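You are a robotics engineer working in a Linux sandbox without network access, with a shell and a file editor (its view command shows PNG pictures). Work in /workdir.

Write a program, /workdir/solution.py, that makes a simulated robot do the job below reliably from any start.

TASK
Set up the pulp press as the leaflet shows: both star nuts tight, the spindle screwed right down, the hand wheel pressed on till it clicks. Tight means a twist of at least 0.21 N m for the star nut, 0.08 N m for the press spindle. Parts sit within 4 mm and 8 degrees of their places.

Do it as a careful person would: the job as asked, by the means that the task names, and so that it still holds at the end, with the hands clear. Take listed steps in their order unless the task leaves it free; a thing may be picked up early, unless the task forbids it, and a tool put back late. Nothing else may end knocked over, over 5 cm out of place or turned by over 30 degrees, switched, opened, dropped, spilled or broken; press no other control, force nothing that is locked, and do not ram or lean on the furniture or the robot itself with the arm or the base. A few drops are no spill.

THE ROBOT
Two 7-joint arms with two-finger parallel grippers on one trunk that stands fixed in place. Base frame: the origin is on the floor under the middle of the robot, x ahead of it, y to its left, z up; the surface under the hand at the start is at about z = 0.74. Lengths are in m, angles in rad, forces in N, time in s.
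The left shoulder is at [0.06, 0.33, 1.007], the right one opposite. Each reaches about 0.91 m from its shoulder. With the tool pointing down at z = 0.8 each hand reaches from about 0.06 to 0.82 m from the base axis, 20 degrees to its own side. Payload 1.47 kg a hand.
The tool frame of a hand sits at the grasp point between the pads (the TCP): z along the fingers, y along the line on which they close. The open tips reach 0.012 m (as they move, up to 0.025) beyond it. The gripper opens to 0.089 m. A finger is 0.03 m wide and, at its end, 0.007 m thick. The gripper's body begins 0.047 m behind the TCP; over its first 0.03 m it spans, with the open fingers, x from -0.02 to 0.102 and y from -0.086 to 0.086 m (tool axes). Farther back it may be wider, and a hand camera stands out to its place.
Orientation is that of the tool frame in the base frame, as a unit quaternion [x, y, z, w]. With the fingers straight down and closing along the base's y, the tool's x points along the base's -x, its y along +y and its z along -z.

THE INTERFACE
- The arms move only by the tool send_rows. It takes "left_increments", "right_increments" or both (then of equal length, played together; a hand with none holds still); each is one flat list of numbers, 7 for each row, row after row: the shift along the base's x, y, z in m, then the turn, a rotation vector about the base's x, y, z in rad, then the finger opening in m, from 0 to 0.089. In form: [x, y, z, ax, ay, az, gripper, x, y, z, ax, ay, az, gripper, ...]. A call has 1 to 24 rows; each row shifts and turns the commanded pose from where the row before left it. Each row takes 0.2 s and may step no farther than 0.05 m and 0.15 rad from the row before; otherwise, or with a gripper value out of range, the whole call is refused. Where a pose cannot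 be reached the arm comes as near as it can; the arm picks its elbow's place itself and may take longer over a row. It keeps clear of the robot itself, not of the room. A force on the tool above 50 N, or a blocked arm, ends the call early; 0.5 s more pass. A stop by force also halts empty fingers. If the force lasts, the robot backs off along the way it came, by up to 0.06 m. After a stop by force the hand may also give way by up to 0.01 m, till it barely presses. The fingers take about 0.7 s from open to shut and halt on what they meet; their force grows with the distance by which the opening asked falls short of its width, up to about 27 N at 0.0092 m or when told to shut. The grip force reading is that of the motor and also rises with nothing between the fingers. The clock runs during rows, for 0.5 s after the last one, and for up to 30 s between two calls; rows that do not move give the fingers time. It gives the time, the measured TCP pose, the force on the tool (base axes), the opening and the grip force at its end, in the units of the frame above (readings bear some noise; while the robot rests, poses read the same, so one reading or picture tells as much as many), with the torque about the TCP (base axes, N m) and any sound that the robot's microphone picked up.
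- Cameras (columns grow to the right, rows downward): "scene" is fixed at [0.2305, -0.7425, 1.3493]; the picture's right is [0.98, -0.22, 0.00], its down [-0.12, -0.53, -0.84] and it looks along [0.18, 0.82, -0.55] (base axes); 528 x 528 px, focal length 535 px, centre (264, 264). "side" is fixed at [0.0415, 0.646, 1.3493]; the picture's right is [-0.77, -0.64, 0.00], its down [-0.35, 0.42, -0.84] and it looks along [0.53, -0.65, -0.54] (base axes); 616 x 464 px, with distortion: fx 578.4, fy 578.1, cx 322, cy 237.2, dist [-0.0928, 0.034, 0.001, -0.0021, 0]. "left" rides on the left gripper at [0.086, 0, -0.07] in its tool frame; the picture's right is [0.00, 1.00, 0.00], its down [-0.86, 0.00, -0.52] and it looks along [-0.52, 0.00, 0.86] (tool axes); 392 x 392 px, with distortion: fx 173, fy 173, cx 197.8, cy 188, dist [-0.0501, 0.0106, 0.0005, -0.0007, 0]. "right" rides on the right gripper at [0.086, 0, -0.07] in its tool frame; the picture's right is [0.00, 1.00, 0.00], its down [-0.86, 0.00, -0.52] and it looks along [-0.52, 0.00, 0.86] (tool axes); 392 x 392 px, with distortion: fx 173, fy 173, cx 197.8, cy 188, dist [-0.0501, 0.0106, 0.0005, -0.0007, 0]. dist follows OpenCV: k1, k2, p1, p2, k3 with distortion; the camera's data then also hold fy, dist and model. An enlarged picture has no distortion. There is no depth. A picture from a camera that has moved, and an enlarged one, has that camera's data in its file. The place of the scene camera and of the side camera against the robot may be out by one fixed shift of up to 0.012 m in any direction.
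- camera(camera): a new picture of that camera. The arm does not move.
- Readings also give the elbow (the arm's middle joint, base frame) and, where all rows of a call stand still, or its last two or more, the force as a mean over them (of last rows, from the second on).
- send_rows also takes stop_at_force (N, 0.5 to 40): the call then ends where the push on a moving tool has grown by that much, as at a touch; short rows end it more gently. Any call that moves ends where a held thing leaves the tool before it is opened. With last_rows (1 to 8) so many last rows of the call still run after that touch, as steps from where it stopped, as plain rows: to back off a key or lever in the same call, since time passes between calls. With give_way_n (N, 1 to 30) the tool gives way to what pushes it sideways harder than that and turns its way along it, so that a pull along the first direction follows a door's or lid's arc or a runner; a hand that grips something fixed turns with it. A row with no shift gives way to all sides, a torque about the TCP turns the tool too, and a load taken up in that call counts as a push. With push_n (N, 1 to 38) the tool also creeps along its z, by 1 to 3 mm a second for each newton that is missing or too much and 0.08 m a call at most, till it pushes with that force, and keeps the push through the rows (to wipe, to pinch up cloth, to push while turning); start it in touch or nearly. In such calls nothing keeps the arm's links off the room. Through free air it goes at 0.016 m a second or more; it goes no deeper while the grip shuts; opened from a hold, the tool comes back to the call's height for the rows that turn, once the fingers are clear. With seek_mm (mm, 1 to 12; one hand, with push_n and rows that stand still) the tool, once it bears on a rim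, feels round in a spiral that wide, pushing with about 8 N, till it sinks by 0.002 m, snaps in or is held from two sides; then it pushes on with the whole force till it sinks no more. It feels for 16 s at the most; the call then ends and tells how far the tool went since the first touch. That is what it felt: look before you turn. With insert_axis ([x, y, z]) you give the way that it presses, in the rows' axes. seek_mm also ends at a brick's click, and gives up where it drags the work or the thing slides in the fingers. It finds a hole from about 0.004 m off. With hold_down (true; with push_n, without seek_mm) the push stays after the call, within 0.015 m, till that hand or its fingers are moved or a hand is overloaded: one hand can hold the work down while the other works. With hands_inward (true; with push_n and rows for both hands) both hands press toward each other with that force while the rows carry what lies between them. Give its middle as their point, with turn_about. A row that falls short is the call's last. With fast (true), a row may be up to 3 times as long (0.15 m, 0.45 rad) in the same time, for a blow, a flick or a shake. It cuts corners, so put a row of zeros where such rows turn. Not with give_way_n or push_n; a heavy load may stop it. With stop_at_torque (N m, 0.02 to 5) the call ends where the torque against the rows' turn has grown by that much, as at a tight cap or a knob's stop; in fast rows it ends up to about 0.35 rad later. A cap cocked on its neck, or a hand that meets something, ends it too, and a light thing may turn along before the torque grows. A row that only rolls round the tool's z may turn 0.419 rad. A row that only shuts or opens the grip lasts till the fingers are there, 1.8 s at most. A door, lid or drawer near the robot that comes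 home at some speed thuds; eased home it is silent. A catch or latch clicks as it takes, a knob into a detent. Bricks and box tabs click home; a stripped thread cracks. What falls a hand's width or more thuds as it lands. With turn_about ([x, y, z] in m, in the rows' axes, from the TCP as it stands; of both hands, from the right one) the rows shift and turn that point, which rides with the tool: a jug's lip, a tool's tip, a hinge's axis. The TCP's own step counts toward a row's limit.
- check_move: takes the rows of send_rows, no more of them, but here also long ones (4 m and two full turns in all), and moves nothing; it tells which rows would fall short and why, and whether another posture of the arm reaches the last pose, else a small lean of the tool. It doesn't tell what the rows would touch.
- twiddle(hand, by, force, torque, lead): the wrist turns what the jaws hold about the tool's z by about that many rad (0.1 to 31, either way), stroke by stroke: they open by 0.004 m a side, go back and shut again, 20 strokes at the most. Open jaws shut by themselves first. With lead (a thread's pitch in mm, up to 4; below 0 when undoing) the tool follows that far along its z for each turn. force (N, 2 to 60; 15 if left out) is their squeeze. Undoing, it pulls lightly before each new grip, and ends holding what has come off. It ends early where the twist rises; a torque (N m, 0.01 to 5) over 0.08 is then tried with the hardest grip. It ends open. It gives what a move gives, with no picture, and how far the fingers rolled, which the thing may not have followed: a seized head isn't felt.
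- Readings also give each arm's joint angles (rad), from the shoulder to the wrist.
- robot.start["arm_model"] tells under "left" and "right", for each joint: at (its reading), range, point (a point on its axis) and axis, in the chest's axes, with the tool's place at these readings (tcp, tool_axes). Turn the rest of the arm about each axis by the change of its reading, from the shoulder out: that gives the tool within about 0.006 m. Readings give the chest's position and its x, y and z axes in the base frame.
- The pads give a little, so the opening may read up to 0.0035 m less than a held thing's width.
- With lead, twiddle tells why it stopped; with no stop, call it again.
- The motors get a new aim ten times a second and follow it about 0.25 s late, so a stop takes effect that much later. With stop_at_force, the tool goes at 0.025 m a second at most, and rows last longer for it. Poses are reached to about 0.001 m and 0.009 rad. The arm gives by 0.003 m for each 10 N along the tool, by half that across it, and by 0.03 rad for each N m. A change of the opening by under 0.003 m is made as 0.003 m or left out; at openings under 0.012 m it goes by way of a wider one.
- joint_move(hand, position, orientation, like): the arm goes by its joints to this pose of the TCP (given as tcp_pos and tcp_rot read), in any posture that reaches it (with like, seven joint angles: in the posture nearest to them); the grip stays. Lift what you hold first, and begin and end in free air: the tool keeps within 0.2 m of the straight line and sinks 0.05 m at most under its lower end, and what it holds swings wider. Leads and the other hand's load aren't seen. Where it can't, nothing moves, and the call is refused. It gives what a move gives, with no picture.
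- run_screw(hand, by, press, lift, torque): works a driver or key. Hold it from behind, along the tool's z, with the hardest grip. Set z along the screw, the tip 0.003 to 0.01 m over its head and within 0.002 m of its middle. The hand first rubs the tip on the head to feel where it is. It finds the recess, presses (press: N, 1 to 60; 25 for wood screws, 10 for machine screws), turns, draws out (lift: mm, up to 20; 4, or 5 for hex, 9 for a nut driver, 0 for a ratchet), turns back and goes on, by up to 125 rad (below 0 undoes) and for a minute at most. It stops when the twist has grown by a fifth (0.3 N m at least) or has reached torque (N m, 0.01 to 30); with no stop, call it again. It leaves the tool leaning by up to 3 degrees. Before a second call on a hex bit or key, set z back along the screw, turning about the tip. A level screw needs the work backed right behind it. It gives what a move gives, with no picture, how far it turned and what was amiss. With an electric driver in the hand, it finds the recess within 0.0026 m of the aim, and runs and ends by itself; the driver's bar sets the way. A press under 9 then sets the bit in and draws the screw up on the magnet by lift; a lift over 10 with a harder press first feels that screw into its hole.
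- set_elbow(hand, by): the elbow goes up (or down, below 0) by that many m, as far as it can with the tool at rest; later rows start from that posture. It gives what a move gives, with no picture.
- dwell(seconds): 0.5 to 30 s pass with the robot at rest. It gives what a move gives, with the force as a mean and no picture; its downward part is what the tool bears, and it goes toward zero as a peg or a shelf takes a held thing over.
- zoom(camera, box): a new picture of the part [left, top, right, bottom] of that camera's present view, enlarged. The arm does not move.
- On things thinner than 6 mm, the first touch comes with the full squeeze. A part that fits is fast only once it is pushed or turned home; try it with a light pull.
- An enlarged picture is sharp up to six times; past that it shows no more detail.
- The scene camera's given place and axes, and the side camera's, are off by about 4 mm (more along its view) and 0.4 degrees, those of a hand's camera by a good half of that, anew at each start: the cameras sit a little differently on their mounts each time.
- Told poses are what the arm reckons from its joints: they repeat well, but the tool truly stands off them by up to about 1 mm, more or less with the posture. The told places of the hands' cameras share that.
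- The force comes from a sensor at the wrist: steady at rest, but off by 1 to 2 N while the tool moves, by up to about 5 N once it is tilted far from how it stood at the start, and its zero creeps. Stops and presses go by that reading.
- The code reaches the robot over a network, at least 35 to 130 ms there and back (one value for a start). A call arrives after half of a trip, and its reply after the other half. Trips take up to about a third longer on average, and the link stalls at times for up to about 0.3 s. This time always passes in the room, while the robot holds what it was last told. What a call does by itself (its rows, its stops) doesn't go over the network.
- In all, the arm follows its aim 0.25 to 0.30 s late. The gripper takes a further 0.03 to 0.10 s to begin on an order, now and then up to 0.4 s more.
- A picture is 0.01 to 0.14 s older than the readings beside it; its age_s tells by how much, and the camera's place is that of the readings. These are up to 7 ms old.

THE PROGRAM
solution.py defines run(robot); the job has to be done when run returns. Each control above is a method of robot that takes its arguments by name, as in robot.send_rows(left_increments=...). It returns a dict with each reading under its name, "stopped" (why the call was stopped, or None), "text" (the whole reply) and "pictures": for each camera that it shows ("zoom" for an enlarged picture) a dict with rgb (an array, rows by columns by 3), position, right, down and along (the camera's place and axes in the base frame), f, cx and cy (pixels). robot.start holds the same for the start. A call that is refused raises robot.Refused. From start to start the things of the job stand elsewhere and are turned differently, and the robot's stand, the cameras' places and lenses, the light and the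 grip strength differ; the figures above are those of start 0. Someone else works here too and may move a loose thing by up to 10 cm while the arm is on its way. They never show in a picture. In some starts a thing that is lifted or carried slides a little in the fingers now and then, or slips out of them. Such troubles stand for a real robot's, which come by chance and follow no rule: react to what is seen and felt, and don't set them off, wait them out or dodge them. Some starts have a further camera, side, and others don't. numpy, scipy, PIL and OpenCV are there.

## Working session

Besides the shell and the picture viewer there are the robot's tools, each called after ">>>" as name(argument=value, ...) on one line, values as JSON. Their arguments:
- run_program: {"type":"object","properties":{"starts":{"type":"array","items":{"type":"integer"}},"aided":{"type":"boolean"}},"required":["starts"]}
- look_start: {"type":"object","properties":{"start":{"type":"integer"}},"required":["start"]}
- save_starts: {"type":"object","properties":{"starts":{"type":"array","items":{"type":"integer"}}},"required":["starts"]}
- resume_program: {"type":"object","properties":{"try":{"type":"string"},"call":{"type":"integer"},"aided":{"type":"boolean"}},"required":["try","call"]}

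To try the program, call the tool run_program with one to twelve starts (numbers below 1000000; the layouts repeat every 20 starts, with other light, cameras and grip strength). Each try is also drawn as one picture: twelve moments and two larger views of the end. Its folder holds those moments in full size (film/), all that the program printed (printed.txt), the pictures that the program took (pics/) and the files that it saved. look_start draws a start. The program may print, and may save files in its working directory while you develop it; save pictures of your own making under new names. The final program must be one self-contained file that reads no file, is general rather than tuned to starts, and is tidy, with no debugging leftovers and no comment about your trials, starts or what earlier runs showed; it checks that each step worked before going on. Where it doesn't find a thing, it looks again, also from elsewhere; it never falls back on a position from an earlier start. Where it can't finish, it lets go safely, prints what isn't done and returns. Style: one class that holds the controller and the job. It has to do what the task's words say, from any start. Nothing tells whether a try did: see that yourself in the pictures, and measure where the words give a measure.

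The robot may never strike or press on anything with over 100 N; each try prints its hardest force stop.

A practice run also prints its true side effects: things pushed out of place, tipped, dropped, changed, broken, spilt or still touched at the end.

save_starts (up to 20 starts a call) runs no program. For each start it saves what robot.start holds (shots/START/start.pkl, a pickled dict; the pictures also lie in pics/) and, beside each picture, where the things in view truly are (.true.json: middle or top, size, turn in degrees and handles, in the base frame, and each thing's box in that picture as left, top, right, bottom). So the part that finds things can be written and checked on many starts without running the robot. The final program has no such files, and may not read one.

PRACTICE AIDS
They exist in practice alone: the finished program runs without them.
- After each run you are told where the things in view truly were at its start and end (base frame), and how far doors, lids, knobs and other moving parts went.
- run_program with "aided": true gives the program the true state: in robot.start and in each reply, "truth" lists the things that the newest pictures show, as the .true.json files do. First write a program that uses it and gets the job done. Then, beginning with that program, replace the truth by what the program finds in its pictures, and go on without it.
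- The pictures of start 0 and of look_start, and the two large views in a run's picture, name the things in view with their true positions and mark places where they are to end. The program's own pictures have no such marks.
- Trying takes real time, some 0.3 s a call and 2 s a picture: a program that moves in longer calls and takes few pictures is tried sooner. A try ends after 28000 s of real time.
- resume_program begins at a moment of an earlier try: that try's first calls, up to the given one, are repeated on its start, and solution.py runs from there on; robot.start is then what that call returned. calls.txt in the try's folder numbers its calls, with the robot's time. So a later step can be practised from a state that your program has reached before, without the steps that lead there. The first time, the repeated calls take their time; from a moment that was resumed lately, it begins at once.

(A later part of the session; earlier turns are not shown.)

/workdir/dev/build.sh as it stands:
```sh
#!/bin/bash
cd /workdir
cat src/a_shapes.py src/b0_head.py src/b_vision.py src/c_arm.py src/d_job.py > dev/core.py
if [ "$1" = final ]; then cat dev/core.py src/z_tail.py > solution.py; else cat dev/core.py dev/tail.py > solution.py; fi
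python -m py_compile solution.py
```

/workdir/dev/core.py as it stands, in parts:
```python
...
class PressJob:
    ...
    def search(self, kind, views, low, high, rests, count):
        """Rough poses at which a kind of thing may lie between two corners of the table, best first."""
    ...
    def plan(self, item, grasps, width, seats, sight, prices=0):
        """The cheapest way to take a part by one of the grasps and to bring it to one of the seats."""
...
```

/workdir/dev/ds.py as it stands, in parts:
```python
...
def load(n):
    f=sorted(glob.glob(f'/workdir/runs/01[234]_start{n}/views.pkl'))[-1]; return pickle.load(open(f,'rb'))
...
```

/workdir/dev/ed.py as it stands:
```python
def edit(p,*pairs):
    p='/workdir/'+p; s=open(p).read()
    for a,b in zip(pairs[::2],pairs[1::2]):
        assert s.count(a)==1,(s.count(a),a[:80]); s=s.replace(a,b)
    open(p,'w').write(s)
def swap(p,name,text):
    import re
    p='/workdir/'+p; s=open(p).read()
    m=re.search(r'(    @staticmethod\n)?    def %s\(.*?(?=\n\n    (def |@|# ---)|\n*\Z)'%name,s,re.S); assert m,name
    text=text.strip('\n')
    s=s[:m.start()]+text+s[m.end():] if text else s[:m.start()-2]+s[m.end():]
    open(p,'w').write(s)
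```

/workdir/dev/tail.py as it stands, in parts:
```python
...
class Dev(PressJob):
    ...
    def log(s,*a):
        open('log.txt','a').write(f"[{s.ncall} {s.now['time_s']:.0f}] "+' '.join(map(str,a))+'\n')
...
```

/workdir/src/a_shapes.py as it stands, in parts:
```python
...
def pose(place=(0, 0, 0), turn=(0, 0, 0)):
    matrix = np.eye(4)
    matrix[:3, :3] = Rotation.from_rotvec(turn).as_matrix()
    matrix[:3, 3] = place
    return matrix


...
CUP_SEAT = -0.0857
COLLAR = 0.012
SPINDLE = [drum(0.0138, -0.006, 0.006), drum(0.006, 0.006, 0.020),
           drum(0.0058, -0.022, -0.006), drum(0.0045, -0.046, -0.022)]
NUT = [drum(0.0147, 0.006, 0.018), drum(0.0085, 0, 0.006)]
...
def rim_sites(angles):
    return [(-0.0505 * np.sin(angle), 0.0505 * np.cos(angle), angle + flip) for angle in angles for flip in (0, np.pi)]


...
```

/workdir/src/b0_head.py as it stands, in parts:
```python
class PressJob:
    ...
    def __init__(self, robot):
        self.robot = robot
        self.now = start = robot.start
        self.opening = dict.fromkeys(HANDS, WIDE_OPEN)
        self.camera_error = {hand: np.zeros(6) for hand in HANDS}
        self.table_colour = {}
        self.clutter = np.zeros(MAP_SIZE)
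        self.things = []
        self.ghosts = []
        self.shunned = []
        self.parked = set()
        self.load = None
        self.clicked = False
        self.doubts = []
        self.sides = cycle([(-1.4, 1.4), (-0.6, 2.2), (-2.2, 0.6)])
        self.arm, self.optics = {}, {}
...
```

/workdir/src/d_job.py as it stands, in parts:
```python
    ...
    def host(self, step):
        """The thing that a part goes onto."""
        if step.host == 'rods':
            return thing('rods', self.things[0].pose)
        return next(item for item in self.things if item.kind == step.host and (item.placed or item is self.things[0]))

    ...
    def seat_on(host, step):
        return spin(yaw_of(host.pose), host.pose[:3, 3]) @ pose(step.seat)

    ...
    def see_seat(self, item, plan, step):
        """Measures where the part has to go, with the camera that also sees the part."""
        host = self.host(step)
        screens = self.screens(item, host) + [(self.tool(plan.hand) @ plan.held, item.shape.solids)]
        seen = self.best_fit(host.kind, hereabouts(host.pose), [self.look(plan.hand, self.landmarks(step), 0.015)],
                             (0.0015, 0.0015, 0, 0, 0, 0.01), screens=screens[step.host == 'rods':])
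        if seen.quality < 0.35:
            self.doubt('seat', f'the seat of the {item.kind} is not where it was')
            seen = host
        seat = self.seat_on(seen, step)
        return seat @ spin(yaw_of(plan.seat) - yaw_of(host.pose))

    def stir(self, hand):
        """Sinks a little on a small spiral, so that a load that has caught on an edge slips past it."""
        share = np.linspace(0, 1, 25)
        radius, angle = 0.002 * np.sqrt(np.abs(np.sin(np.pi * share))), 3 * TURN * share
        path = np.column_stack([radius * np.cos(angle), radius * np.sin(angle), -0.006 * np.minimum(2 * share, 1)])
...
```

>>> run_program(starts=[70,71,73,75,76,78,79,82], aided=true)

```text
start 70: the program ran to its end; ended at 1211 s after 751 calls; force stops 0; side effects: none; picture: runs/032_start70/film.png
truly, at the start (base frame, m): press stand middle [0.436, 0.043, 0.824], turned 8.0 degrees; catch cup middle [0.591, 0.116, 0.76], turned 89.0 degrees; spouted pan middle [0.472, 0.235, 0.752], turned -169.0 degrees; pulp basket middle [0.355, 0.22, 0.77], turned -90.0 degrees; pressing plate middle [0.245, 0.149, 0.755], turned 176.0 degrees; press column middle [0.525, -0.145, 0.793], turned -90.0 degrees; press column middle [0.465, -0.145, 0.793], turned -90.0 degrees; press beam middle [0.238, -0.024, 0.749], turned -77.0 degrees; star nut middle [0.329, -0.112, 0.749], turned -177.0 degrees; star nut middle [0.321, -0.194, 0.749], turned 162.0 degrees; press spindle middle [0.5, -0.077, 0.752], turned 59.0 degrees; hand wheel middle [0.463, -0.259, 0.748], turned 100.0 degrees; ginger shot bottle middle [0.41, -0.345, 0.78], turned -85.0 degrees; kale shot bottle middle [0.33, -0.345, 0.78], turned -95.0 degrees; beet shot bottle middle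 [0.49, -0.345, 0.78], turned -75.0 degrees; peg board middle [0.465, -0.145, 0.76], turned -90.0 degrees
truly, at the end (base frame, m): press stand middle [0.436, 0.043, 0.824], turned 8.0 degrees; catch cup middle [0.444, -0.014, 0.765], turned -38.0 degrees; spouted pan middle [0.434, 0.058, 0.802], turned 10.0 degrees; pulp basket middle [0.432, 0.072, 0.824], turned 159.0 degrees; pressing plate middle [0.431, 0.072, 0.849], turned -176.0 degrees; press column middle [0.36, 0.062, 0.833], turned -143.0 degrees; press column middle [0.505, 0.082, 0.833], turned -171.0 degrees; press beam middle [0.433, 0.072, 0.885], turned 8.0 degrees; star nut middle [0.36, 0.062, 0.901], turned 46.0 degrees; star nut middle [0.505, 0.082, 0.901], turned 106.0 degrees; press spindle middle [0.433, 0.072, 0.898], turned -51.0 degrees; hand wheel middle [0.433, 0.072, 0.927], turned -45.0 degrees; carrot shot bottle middle [0.33, -0.42, 0.78], turned -100.0 degrees; kale shot bottle middle [0.33, -0.345, 0.78], turned -95.0 degrees; pear shot bottle middle [0.41, -0.42, 0.78], turned -90.0 degrees; ginger shot bottle middle [0.41, -0.345, 0.78], turned -85.0 degrees
pan: the pan does not sit as it should
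spindle: the right hand did not get there (stopped in row 5 (right hand): the held thing left the tool; the commanded pose is now the measured one)
wheel: the right hand did not get there (stopped in row 7 (right hand): the held thing left the tool; the commanded pose is now the measured one)
The press is set up.

start 71: the program ran to its end; ended at 1149 s after 692 calls; force stops 0; side effects: none; picture: runs/032_start71/film.png
truly, at the start (base frame, m): press stand middle [0.453, -0.08, 0.824], turned -90.0 degrees; catch cup middle [0.284, 0.097, 0.76], turned -14.0 degrees; spouted pan middle [0.559, 0.115, 0.752], turned 32.0 degrees; pulp basket middle [0.411, 0.088, 0.77], turned -90.0 degrees; pressing plate middle [0.608, -0.05, 0.755], turned 114.0 degrees; press column middle [0.611, -0.246, 0.793], turned -91.0 degrees; press column middle [0.551, -0.245, 0.793], turned -91.0 degrees; press beam middle [0.304, -0.04, 0.749], turned 104.0 degrees; star nut middle [0.368, -0.231, 0.749], turned 77.0 degrees; star nut middle [0.291, -0.256, 0.749], turned -79.0 degrees; press spindle middle [0.529, -0.194, 0.752], turned 80.0 degrees; hand wheel middle [0.387, -0.318, 0.748], turned -173.0 degrees; kale shot bottle middle [0.38, -0.445, 0.78], turned -95.0 degrees; ginger shot bottle middle [0.46, -0.445, 0.78], turned -85.0 degrees; peg board middle [0.551, -0.245, 0.76], turned -91.0 degrees; beet shot bottle middle [0.54, -0.445, 0.78], turned -75.0 degrees
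truly, at the end (base frame, m): press stand middle [0.453, -0.08, 0.824], turned -90.0 degrees; catch cup middle [0.396, -0.08, 0.765], turned -150.0 degrees; spouted pan middle [0.468, -0.08, 0.802], turned -90.0 degrees; pulp basket middle [0.483, -0.08, 0.824], turned 74.0 degrees; pressing plate middle [0.482, -0.08, 0.849], turned 7.0 degrees; press column middle [0.483, -0.008, 0.833], turned 43.0 degrees; press column middle [0.482, -0.153, 0.833], turned -136.0 degrees; press beam middle [0.482, -0.08, 0.885], turned -90.0 degrees; star nut middle [0.482, -0.153, 0.901], turned -143.0 degrees; star nut middle [0.482, -0.007, 0.901], turned -53.0 degrees; press spindle middle [0.482, -0.08, 0.898], turned 55.0 degrees; hand wheel middle [0.482, -0.08, 0.927], turned 112.0 degrees; kale shot bottle middle [0.38, -0.445, 0.78], turned -95.0 degrees; carrot shot bottle middle [0.38, -0.52, 0.78], turned -100.0 degrees; ginger shot bottle middle [0.46, -0.445, 0.78], turned -85.0 degrees; pear shot bottle middle [0.46, -0.52, 0.78], turned -90.0 degrees
The press is set up.

start 73: the program ran to its end; ended at 1092 s after 685 calls; force stops 0; side effects: none; picture: runs/032_start73/film.png
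truly, at the start (base frame, m): press stand middle [0.441, -0.035, 0.824], turned -90.0 degrees; catch cup middle [0.31, 0.206, 0.76], turned -68.0 degrees; spouted pan middle [0.564, 0.168, 0.752], turned 155.0 degrees; pulp basket middle [0.632, -0.013, 0.77], turned -86.0 degrees; pressing plate middle [0.289, 0.097, 0.755], turned -89.0 degrees; press column middle [0.577, -0.206, 0.793], turned -84.0 degrees; press column middle [0.518, -0.212, 0.793], turned -84.0 degrees; press beam middle [0.287, -0.102, 0.749], turned -92.0 degrees; star nut middle [0.347, -0.18, 0.749], turned -170.0 degrees; star nut middle [0.301, -0.244, 0.749], turned -145.0 degrees; press spindle middle [0.473, -0.154, 0.752], turned 116.0 degrees; hand wheel middle [0.407, -0.31, 0.748], turned 68.0 degrees; ginger shot bottle middle [0.46, -0.395, 0.78], turned -85.0 degrees; beet shot bottle middle [0.54, -0.395, 0.78], turned -75.0 degrees; kale shot bottle middle [0.38, -0.395, 0.78], turned -95.0 degrees; pear shot bottle middle [0.46, -0.47, 0.78], turned -90.0 degrees
truly, at the end (base frame, m): press stand middle [0.441, -0.035, 0.824], turned -90.0 degrees; catch cup middle [0.384, -0.034, 0.765], turned 143.0 degrees; spouted pan middle [0.456, -0.035, 0.802], turned -90.0 degrees; pulp basket middle [0.472, -0.035, 0.824], turned 80.0 degrees; pressing plate middle [0.472, -0.035, 0.849], turned -163.0 degrees; press column middle [0.47, 0.038, 0.833], turned -61.0 degrees; press column middle [0.47, -0.107, 0.833], turned -37.0 degrees; press beam middle [0.47, -0.034, 0.885], turned -90.0 degrees; star nut middle [0.47, 0.039, 0.901], turned 161.0 degrees; star nut middle [0.47, -0.107, 0.901], turned -112.0 degrees; press spindle middle [0.47, -0.034, 0.898], turned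 54.0 degrees; hand wheel middle [0.47, -0.034, 0.927], turned 8.0 degrees; carrot shot bottle middle [0.38, -0.47, 0.78], turned -100.0 degrees; kale shot bottle middle [0.38, -0.395, 0.78], turned -95.0 degrees; pear shot bottle middle [0.46, -0.47, 0.78], turned -90.0 degrees; ginger shot bottle middle [0.46, -0.395, 0.78], turned -85.0 degrees
The press is set up.

start 75: the program ran to its end; ended at 1115 s after 684 calls; force stops 0; side effects: none; picture: runs/032_start75/film.png
truly, at the start (base frame, m): press stand middle [0.4, 0.123, 0.824], turned -88.0 degrees; catch cup middle [0.352, 0.267, 0.76], turned -17.0 degrees; spouted pan middle [0.543, 0.327, 0.752], turned -40.0 degrees; pulp basket middle [0.565, 0.083, 0.77], turned -160.0 degrees; pressing plate middle [0.383, 0.35, 0.755], turned -92.0 degrees; press column middle [0.577, -0.083, 0.793], turned -108.0 degrees; press column middle [0.52, -0.064, 0.793], turned -108.0 degrees; press beam middle [0.249, 0.09, 0.749], turned -100.0 degrees; star nut middle [0.319, -0.015, 0.749], turned -151.0 degrees; star nut middle [0.227, -0.142, 0.749], turned -147.0 degrees; press spindle middle [0.466, 0.014, 0.752], turned 95.0 degrees; hand wheel middle [0.358, -0.109, 0.748], turned 93.0 degrees; ginger shot bottle middle [0.41, -0.245, 0.78], turned -85.0 degrees; beet shot bottle middle [0.49, -0.245, 0.78], turned -75.0 degrees; kale shot bottle middle [0.33, -0.245, 0.78], turned -95.0 degrees; pear shot bottle middle [0.41, -0.32, 0.78], turned -90.0 degrees
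truly, at the end (base frame, m): press stand middle [0.399, 0.122, 0.824], turned -88.0 degrees; catch cup middle [0.342, 0.12, 0.765], turned 91.0 degrees; spouted pan middle [0.415, 0.123, 0.802], turned -88.0 degrees; pulp basket middle [0.43, 0.123, 0.824], turned -126.0 degrees; pressing plate middle [0.431, 0.122, 0.849], turned -58.0 degrees; press column middle [0.432, 0.051, 0.833], turned 14.0 degrees; press column middle [0.426, 0.196, 0.833], turned 134.0 degrees; press beam middle [0.428, 0.124, 0.885], turned 93.0 degrees; star nut middle [0.425, 0.197, 0.901], turned -111.0 degrees; star nut middle [0.431, 0.051, 0.901], turned 135.0 degrees; press spindle middle [0.428, 0.124, 0.898], turned -144.0 degrees; hand wheel middle [0.428, 0.124, 0.927], turned 127.0 degrees; carrot shot bottle middle [0.33, -0.32, 0.78], turned -100.0 degrees; shot rack middle [0.42, -0.48, 0.757], turned -90.0 degrees; pear shot bottle middle [0.41, -0.32, 0.78], turned -90.0 degrees; kale shot bottle middle [0.33, -0.245, 0.78], turned -95.0 degrees
The press is set up.

start 76: the program ran to its end; ended at 1192 s after 729 calls; force stops 0; side effects: none; picture: runs/032_start76/film.png
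truly, at the start (base frame, m): press stand middle [0.438, 0.0, 0.824], turned -84.0 degrees; catch cup middle [0.238, 0.256, 0.76], turned -108.0 degrees; spouted pan middle [0.508, 0.215, 0.752], turned -75.0 degrees; pulp basket middle [0.352, 0.259, 0.77], turned -94.0 degrees; pressing plate middle [0.258, 0.146, 0.755], turned -94.0 degrees; press column middle [0.532, -0.182, 0.793], turned -100.0 degrees; press column middle [0.473, -0.171, 0.793], turned -100.0 degrees; press beam middle [0.281, -0.004, 0.749], turned -78.0 degrees; star nut middle [0.322, -0.135, 0.749], turned 76.0 degrees; star nut middle [0.305, -0.185, 0.749], turned -94.0 degrees; press spindle middle [0.392, -0.164, 0.762], turned 75.0 degrees; hand wheel middle [0.274, -0.265, 0.748], turned 78.0 degrees; peg board middle [0.473, -0.171, 0.76], turned -100.0 degrees; kale shot bottle middle [0.33, -0.345, 0.78], turned -95.0 degrees; ginger shot bottle middle [0.41, -0.345, 0.78], turned -85.0 degrees; beet shot bottle middle [0.49, -0.345, 0.78], turned -75.0 degrees
truly, at the end (base frame, m): press stand middle [0.438, 0.0, 0.824], turned -84.0 degrees; catch cup middle [0.38, -0.006, 0.765], turned 123.0 degrees; spouted pan middle [0.453, 0.002, 0.802], turned -84.0 degrees; pulp basket middle [0.469, 0.003, 0.824], turned 125.0 degrees; pressing plate middle [0.469, 0.004, 0.849], turned -105.0 degrees; press column middle [0.475, -0.069, 0.833], turned -94.0 degrees; press column middle [0.459, 0.076, 0.833], turned 158.0 degrees; press beam middle [0.467, 0.003, 0.885], turned -84.0 degrees; star nut middle [0.475, -0.069, 0.901], turned 104.0 degrees; star nut middle [0.459, 0.076, 0.901], turned 131.0 degrees; press spindle middle [0.467, 0.003, 0.898], turned 85.0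 degrees; hand wheel middle [0.467, 0.003, 0.927], turned -155.0 degrees; carrot shot bottle middle [0.33, -0.42, 0.78], turned -100.0 degrees; kale shot bottle middle [0.33, -0.345, 0.78], turned -95.0 degrees; pear shot bottle middle [0.41, -0.42, 0.78], turned -90.0 degrees; ginger shot bottle middle [0.41, -0.345, 0.78], turned -85.0 degrees
basket: the left hand does not hold the part
The press is set up.

start 78: the program ran to its end; ended at 1151 s after 718 calls; force stops 0; side effects: none; picture: runs/032_start78/film.png
truly, at the start (base frame, m): press stand middle [0.453, 0.12, 0.824], turned -90.0 degrees; catch cup middle [0.273, 0.368, 0.76], turned -92.0 degrees; spouted pan middle [0.548, 0.326, 0.752], turned -34.0 degrees; pulp basket middle [0.403, 0.343, 0.77], turned -94.0 degrees; pressing plate middle [0.293, 0.244, 0.755], turned -94.0 degrees; press column middle [0.613, -0.057, 0.793], turned -96.0 degrees; press column middle [0.553, -0.051, 0.793], turned -96.0 degrees; press beam middle [0.305, 0.09, 0.749], turned -105.0 degrees; star nut middle [0.417, -0.059, 0.749], turned 75.0 degrees; star nut middle [0.321, -0.055, 0.749], turned 94.0 degrees; press spindle middle [0.579, -0.008, 0.752], turned 4.0 degrees; hand wheel middle [0.391, -0.158, 0.748], turned 153.0 degrees; kale shot bottle middle [0.38, -0.245, 0.78], turned -95.0 degrees; ginger shot bottle middle [0.46, -0.245, 0.78], turned -85.0 degrees; peg board middle [0.553, -0.051, 0.76], turned -96.0 degrees; beet shot bottle middle [0.54, -0.245, 0.78], turned -75.0 degrees
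truly, at the end (base frame, m): press stand middle [0.453, 0.12, 0.824], turned -90.0 degrees; catch cup middle [0.396, 0.121, 0.765], turned -122.0 degrees; spouted pan middle [0.468, 0.12, 0.802], turned -92.0 degrees; pulp basket middle [0.484, 0.12, 0.824], turned -34.0 degrees; pressing plate middle [0.485, 0.121, 0.849], turned -20.0 degrees; press column middle [0.482, 0.047, 0.833], turned -126.0 degrees; press column middle [0.482, 0.194, 0.833], turned 119.0 degrees; press beam middle [0.482, 0.12, 0.885], turned -90.0 degrees; star nut middle [0.482, 0.047, 0.901], turned 162.0 degrees; star nut middle [0.482, 0.193, 0.901], turned 38.0 degrees; press spindle middle [0.482, 0.12, 0.898], turned 79.0 degrees; hand wheel middle [0.482, 0.12, 0.927], turned -146.0 degrees; carrot shot bottle middle [0.38, -0.32, 0.78], turned -100.0 degrees; shot rack middle [0.47, -0.48, 0.757], turned -90.0 degrees; kale shot bottle middle [0.38, -0.245, 0.78], turned -95.0 degrees; pear shot bottle middle [0.46, -0.32, 0.78], turned -90.0 degrees
cup: the left hand does not hold the part
The press is set up.

start 79: the program ran to its end; ended at 1087 s after 691 calls; force stops 0; side effects: none; picture: runs/032_start79/film.png
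truly, at the start (base frame, m): press stand middle [0.382, 0.113, 0.824], turned -95.0 degrees; catch cup middle [0.229, 0.371, 0.76], turned -105.0 degrees; spouted pan middle [0.469, 0.29, 0.752], turned -100.0 degrees; pulp basket middle [0.334, 0.363, 0.77], turned -88.0 degrees; pressing plate middle [0.238, 0.268, 0.755], turned -96.0 degrees; press column middle [0.513, -0.074, 0.793], turned -105.0 degrees; press column middle [0.455, -0.058, 0.793], turned -105.0 degrees; press beam middle [0.24, 0.065, 0.749], turned -85.0 degrees; star nut middle [0.319, -0.017, 0.749], turned 87.0 degrees; star nut middle [0.254, -0.068, 0.749], turned -18.0 degrees; press spindle middle [0.369, -0.115, 0.752], turned 44.0 degrees; hand wheel middle [0.412, -0.163, 0.748], turned -95.0 degrees; peg board middle [0.455, -0.058, 0.76], turned -105.0 degrees; pulp press leaflet middle [0.705, -0.001, 0.873], turned -94.0 degrees; beet shot bottle middle [0.49, -0.245, 0.78], turned -75.0 degrees; ginger shot bottle middle [0.41, -0.245, 0.78], turned -85.0 degrees
truly, at the end (base frame, m): press stand middle [0.382, 0.113, 0.824], turned -95.0 degrees; catch cup middle [0.326, 0.119, 0.765], turned 97.0 degrees; spouted pan middle [0.397, 0.11, 0.802], turned -95.0 degrees; pulp basket middle [0.413, 0.109, 0.824], turned -124.0 degrees; pressing plate middle [0.414, 0.109, 0.849], turned -26.0 degrees; press column middle [0.419, 0.183, 0.833], turned 100.0 degrees; press column middle [0.405, 0.037, 0.833], turned 24.0 degrees; press beam middle [0.412, 0.111, 0.885], turned -95.0 degrees; star nut middle [0.404, 0.038, 0.901], turned 124.0 degrees; star nut middle [0.418, 0.183, 0.901], turned -59.0 degrees; press spindle middle [0.412, 0.111, 0.898], turned -159.0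 degrees; hand wheel middle [0.412, 0.111, 0.927], turned 141.0 degrees; carrot shot bottle middle [0.33, -0.32, 0.78], turned -100.0 degrees; shot rack middle [0.42, -0.48, 0.757], turned -90.0 degrees; pear shot bottle middle [0.41, -0.32, 0.78], turned -90.0 degrees; kale shot bottle middle [0.33, -0.245, 0.78], turned -95.0 degrees
The press is set up.

start 82: the program ran to its end; ended at 1021 s after 656 calls; force stops 0; side effects: none; picture: runs/032_start82/film.png
truly, at the start (base frame, m): press stand middle [0.438, 0.065, 0.824], turned -84.0 degrees; catch cup middle [0.24, 0.311, 0.76], turned -101.0 degrees; spouted pan middle [0.604, 0.292, 0.752], turned 101.0 degrees; pulp basket middle [0.381, 0.275, 0.77], turned -99.0 degrees; pressing plate middle [0.246, 0.194, 0.755], turned -96.0 degrees; press column middle [0.55, -0.112, 0.793], turned -102.0 degrees; press column middle [0.492, -0.099, 0.793], turned -102.0 degrees; press beam middle [0.267, 0.05, 0.749], turned -65.0 degrees; star nut middle [0.316, -0.115, 0.749], turned -161.0 degrees; star nut middle [0.262, -0.103, 0.749], turned 83.0 degrees; press spindle middle [0.433, -0.087, 0.783], turned 78.0 degrees; hand wheel middle [0.348, -0.219, 0.748], turned 6.0 degrees; peg board middle [0.492, -0.099, 0.76], turned -102.0 degrees; ginger shot bottle middle [0.41, -0.295, 0.78], turned -85.0 degrees; kale shot bottle middle [0.33, -0.295, 0.78], turned -95.0 degrees; beet shot bottle middle [0.49, -0.295, 0.78], turned -75.0 degrees
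truly, at the end (base frame, m): press stand middle [0.438, 0.065, 0.824], turned -84.0 degrees; catch cup middle [0.38, 0.059, 0.765], turned 132.0 degrees; spouted pan middle [0.453, 0.067, 0.802], turned -83.0 degrees; pulp basket middle [0.468, 0.069, 0.824], turned 162.0 degrees; pressing plate middle [0.469, 0.069, 0.849], turned -119.0 degrees; press column middle [0.474, -0.005, 0.833], turned 145.0 degrees; press column middle [0.459, 0.141, 0.833], turned 24.0 degrees; press beam middle [0.468, 0.069, 0.885], turned -84.0 degrees; star nut middle [0.475, -0.004, 0.901], turned 102.0 degrees; star nut middle [0.46, 0.141, 0.901], turned -49.0 degrees; press spindle middle [0.468, 0.069, 0.898], turned 159.0 degrees; hand wheel middle [0.468, 0.069, 0.927], turned -34.0 degrees; carrot shot bottle middle [0.33, -0.37, 0.78], turned -100.0 degrees; kale shot bottle middle [0.33, -0.295, 0.78], turned -95.0 degrees; pear shot bottle middle [0.41, -0.37, 0.78], turned -90.0 degrees; shot rack middle [0.42, -0.53, 0.757], turned -90.0 degrees
The press is set up.
```

```bash
cd /workdir; cp -r src dev/bak/src_032; cat > dev/cen.py <<'E'
import pickle,glob,sys,numpy as np,collections
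np.set_printoptions(precision=1,suppress=True)
def views(f):
    with open(f,'rb') as h:
        while True:
            try: yield pickle.load(h)
            except EOFError: return
D=collections.defaultdict(list)
for run in [r for a in sys.argv[1:] for r in sorted(glob.glob(f'/workdir/runs/{a}_start*'))]:
    try: V=list(views(run+'/views.pkl'))
    except FileNotFoundError: continue
    last={}
    for v in V:
        for n in {t['name'] for t in v['truth']}: last[n]=[t for t in v['truth'] if t['name']==n]
    s=last['press stand'][0]; a=np.radians(s['yaw']); R=np.array([[np.cos(a),np.sin(a)],[-np.sin(a),np.cos(a)]])
    loc=lambda t:(R@(np.array(t['centre'][:2])-s['centre'][:2])-(0,.029))*1e3
    out=run[-11:]
    for n,e in (('catch cup',(0,-85.7)),('spouted pan',(0,-15)),('pulp basket',0),('pressing plate',0),('press beam',0)):
        d=loc(last[n][0])-e
        if np.abs(d).max()<10: D[n].append(d); out+=f' {n.split()[1]} {d}'
    if len(sys.argv)<3: print(out)
for n,v in D.items(): v=np.array(v); r=np.linalg.norm(v,axis=1); print(n,len(v),'mean',v.mean(0),'sd',v.std(0),'r',np.sort(r)[-5:])
E
python dev/cen.py 024 025 030 032; cat start0/pics/000_scene.true.json 2>/dev/null | head -c 900; ls start0/pics shots/0/pics
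```

```text
catch cup 30 mean [-0.1 -0.1] sd [0.8 0.9] r [1.7 1.7 1.7 1.9 2.5]
spouted pan 30 mean [0. 1.] sd [0.7 0.4] r [1.5 1.5 1.9 2.1 2.1]
pulp basket 30 mean [0.1 1.2] sd [0.9 1. ] r [2.3 2.4 2.6 3.  3.1]
pressing plate 30 mean [0.2 1.7] sd [1.1 1.2] r [3.2 3.2 3.4 3.4 3.6]
press beam 29 mean [-0.2  0.3] sd [0.6 0.6] r [1.4 1.4 1.5 1.5 1.5]
shots/0/pics:
000_left.json
000_left.png
000_left.true.json
000_right.json
000_right.png
000_right.true.json
000_scene.json
000_scene.png
000_scene.true.json
000_side.json
000_side.png
000_side.true.json

start0/pics:
000_left.json
000_left.png
000_right.json
000_right.png
000_scene.json
000_scene.png
000_side.json
000_side.png
```

```bash
cd /workdir && cat > dev/cen2.py <<'E'
import re,glob,pickle,numpy as np,collections
np.set_printoptions(precision=1,suppress=True)
A=lambda s:np.array(s.split(),float)
D=collections.defaultdict(list)
for run in [r for a in ('025','030','032') for r in sorted(glob.glob(f'/workdir/runs/{a}_start*'))]:
    st=pickle.load(open(sorted(glob.glob(run+'/state*.pkl'),key=lambda f:int(re.search(r'state(\d+)',f)[1]))[0],'rb'))['things'][0][1]
    R=st[:2,:2].T; rec={}; k=None
    for l in open(run+'/log.txt'):
        m=re.search(r'STEP (\w+)',l)
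        if m:k=m[1]
        m=re.search(r'\] (load|seat|check) (\w+) q [\d.]+ \[(.*?)\].*off \[(.*?)\]',l)
        if m: rec[k,m[1]]=(A(m[3])[:2]*1e3,A(m[4])[:2])
        m=re.search(r'lower.*miss \[(.*?)\]',l)
        if m: rec[k,'miss']=A(m[1])[:2]
    true=lambda k,w:rec[k,w][0]-rec[k,w][1]
    axis=(true('pan','seat')+true('cup','seat'))/2
    for k in ('pan','basket','plate'):
        D[k,'true-axis'].append(R@(true(k,'check')-axis))
        D[k,'true-host'].append(R@(true(k,'check')-true(k,'seat')))
        D[k,'aim err host'].append(R@(rec[k,'seat'][1]-rec[k,'load'][1]))
        D[k,'aim err calibrated stand'].append(R@(st[:2,3]*1e3-axis-rec[k,'load'][1]))
        D[k,'aim err seen stand'].append(R@((rec['pan','seat'][0]+rec['cup','seat'][0])/2-axis-rec[k,'load'][1]))
        D[k,'miss'].append(R@rec[k,'miss'])
        D[k,'check off'].append(R@rec[k,'check'][1])
for k,v in D.items(): v=np.array(v); print(k,'mean',v.mean(0),'sd',v.std(0),'max %.1f'%np.linalg.norm(v,axis=1).max())
E
python dev/cen2.py
```

```text
('pan', 'true-axis') mean [-0.1  1.1] sd [0.9 0.4] max 2.2
('pan', 'true-host') mean [-0.1  1.1] sd [0.9 0.5] max 2.2
('pan', 'aim err host') mean [-0.  1.] sd [1.  0.7] max 2.8
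('pan', 'aim err calibrated stand') mean [-0.   0.9] sd [1.5 1. ] max 3.8
('pan', 'aim err seen stand') mean [-0.2  1. ] sd [0.9 0.6] max 2.5
('pan', 'miss') mean [0.1 0. ] sd [0.5 0.4] max 1.6
('pan', 'check off') mean [-0.2 -0.2] sd [0.8 0.6] max 1.9
('basket', 'true-axis') mean [-0.1  1.1] sd [0.9 0.9] max 2.4
('basket', 'true-host') mean [0. 0.] sd [0.8 0.8] max 2.1
('basket', 'aim err host') mean [-0.1 -0.2] sd [0.5 0.4] max 1.2
('basket', 'aim err calibrated stand') mean [ 0.2 -0.1] sd [1.1 1.2] max 3.4
('basket', 'aim err seen stand') mean [ 0. -0.] sd [0.5 0.3] max 1.5
('basket', 'miss') mean [0.2 0.1] sd [0.5 0.6] max 1.9
('basket', 'check off') mean [-0.2 -0. ] sd [0.9 0.5] max 2.0
('plate', 'true-axis') mean [0.1 1.5] sd [0.9 1.2] max 4.1
('plate', 'true-host') mean [0.1 0.4] sd [0.7 0.7] max 2.1
('plate', 'aim err host') mean [-0.1  0.3] sd [0.8 0.5] max 2.1
('plate', 'aim err calibrated stand') mean [0.  0.2] sd [1.4 1.1] max 2.9
('plate', 'aim err seen stand') mean [-0.1  0.3] sd [0.8 0.7] max 2.6
('plate', 'miss') mean [0.3 0.4] sd [0.5 0.5] max 1.5
('plate', 'check off') mean [ 0.1 -0.1] sd [0.8 0.7] max 1.7
```

```bash
cd /workdir/dev && cat > e10.py <<'E'
from ed import *
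edit('src/a_shapes.py',
"""    return [(-0.0505 * np.sin(angle), 0.0505 * np.cos(angle), angle + flip) for angle in angles for flip in (0, np.pi)]
""",
"""    return [(-0.0496 * np.sin(angle), 0.0496 * np.cos(angle), angle + flip) for angle in angles for flip in (0, np.pi)]
""",
"""COLLAR = 0.012
""","""COLLAR = 0.012
PLAY = 0.0008
""")
edit('src/b0_head.py',"        self.table_colour = {}\n","        self.table_colour = {}\n        self.press_axis = {}\n")
edit('src/d_job.py',
'''        """Measures where the part has to go, with the camera that also sees the part."""
''',
'''        """Measures where the part has to go, with the camera that also sees the part. The play in
        the stack is used to keep it on the press's axis."""
''',
"""        seat = self.seat_on(seen, step)
        return""",
"""        seat = self.seat_on(seen, step)
        if host.kind == 'stand':
            self.press_axis[plan.hand] = seen.pose[:2, 3]
        elif host.kind in ('pan', 'basket') and plan.hand in self.press_axis:
            stray = self.press_axis[plan.hand] - seat[:2, 3]
            seat[:2, 3] += stray * PLAY / max(norm(stray), PLAY)
        return""")
E
python e10.py; cd ..; dev/build.sh; sed -n '/STEP pan/,/STEP basket/p' runs/032_start70/log.txt | grep -v stopped | cut -c1-150
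```

```text
[108 174] STEP pan
[108 174] PICK pan left w 0.0047 tilt 9 9 cost 6.7 [0.4737 0.2185 0.74  ] -> [0.4319 0.0724 0.79  ]
[113 181] last pan q 0.80 [0.4739 0.2187 0.74  ] d [0.2 0.2 0. ] rot [0.  0.  1.5] off [-1.1 -1.6  0. ] tilt 0
[118 189]   width 0.0051
[124 200] load pan q 0.73 [0.4347 0.0743 0.8361] d [ 2.1  1.7 -4.7] rot [ 2.3 -3.6 -0.3] off [-1.  -1.  -0.4] tilt 5
[125 200] seat stand q 0.72 [0.4322 0.0712 0.74  ] d [ 0.3 -1.2  0. ] rot [0.  0.  0.2] off [ 0.3 -0.5  0. ] tilt 0
[131 212] lower True [0.006] miss [ 0.6 -0.2 -0.3] F [-0.2, -0.3, 0.4]
[139 222] check pan q 0.82 [0.4323 0.0702 0.7941] d [ 0.1 -1.   4.1] rot [-3.9 -1.2  0.9] off [-1.6 -0.8  1.1] tilt 4
[139 222] SETBACK the pan does not sit as it should
[149 234] look pan q 0.85 [0.4323 0.0702 0.7941] d [0. 0. 0.] rot [0. 0. 0.] off [-1.  -0.7  1.1] tilt 4
[149 234] PICK pan left w 0.0047 tilt 4 0 cost 0.3 [0.4323 0.0702 0.7941] -> [0.4319 0.0724 0.79  ]
[154 240] last pan q 0.87 [0.4326 0.0703 0.7941] d [0.4 0.1 0. ] rot [-0.  -0.  -1.1] off [-0.9 -0.6  1.1] tilt 4
[159 248]   width 0.0051
[164 252] load pan q 0.84 [0.4334 0.0727 0.8395] d [ 0.8  0.2 -0.2] rot [-0.2  0.4 -0.2] off [-1.4 -2.1  0.6] tilt 0
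[165 252] seat stand q 0.80 [0.4317 0.0708 0.74  ] d [-0.2 -1.5  0. ] rot [ 0.   0.  -0.2] off [-0.4 -0.9  0. ] tilt 0
[171 264] lower True [0.006] miss [-0.4  0.2 -0.1] F [-1.2, 0.2, 0.2]
[179 274] check pan q 0.84 [0.4307 0.0712 0.7902] d [-1.   0.4  0.2] rot [-0.3  0.1  0.7] off [-1.1 -1.5  0.3] tilt 0
[179 274] STEP basket
```

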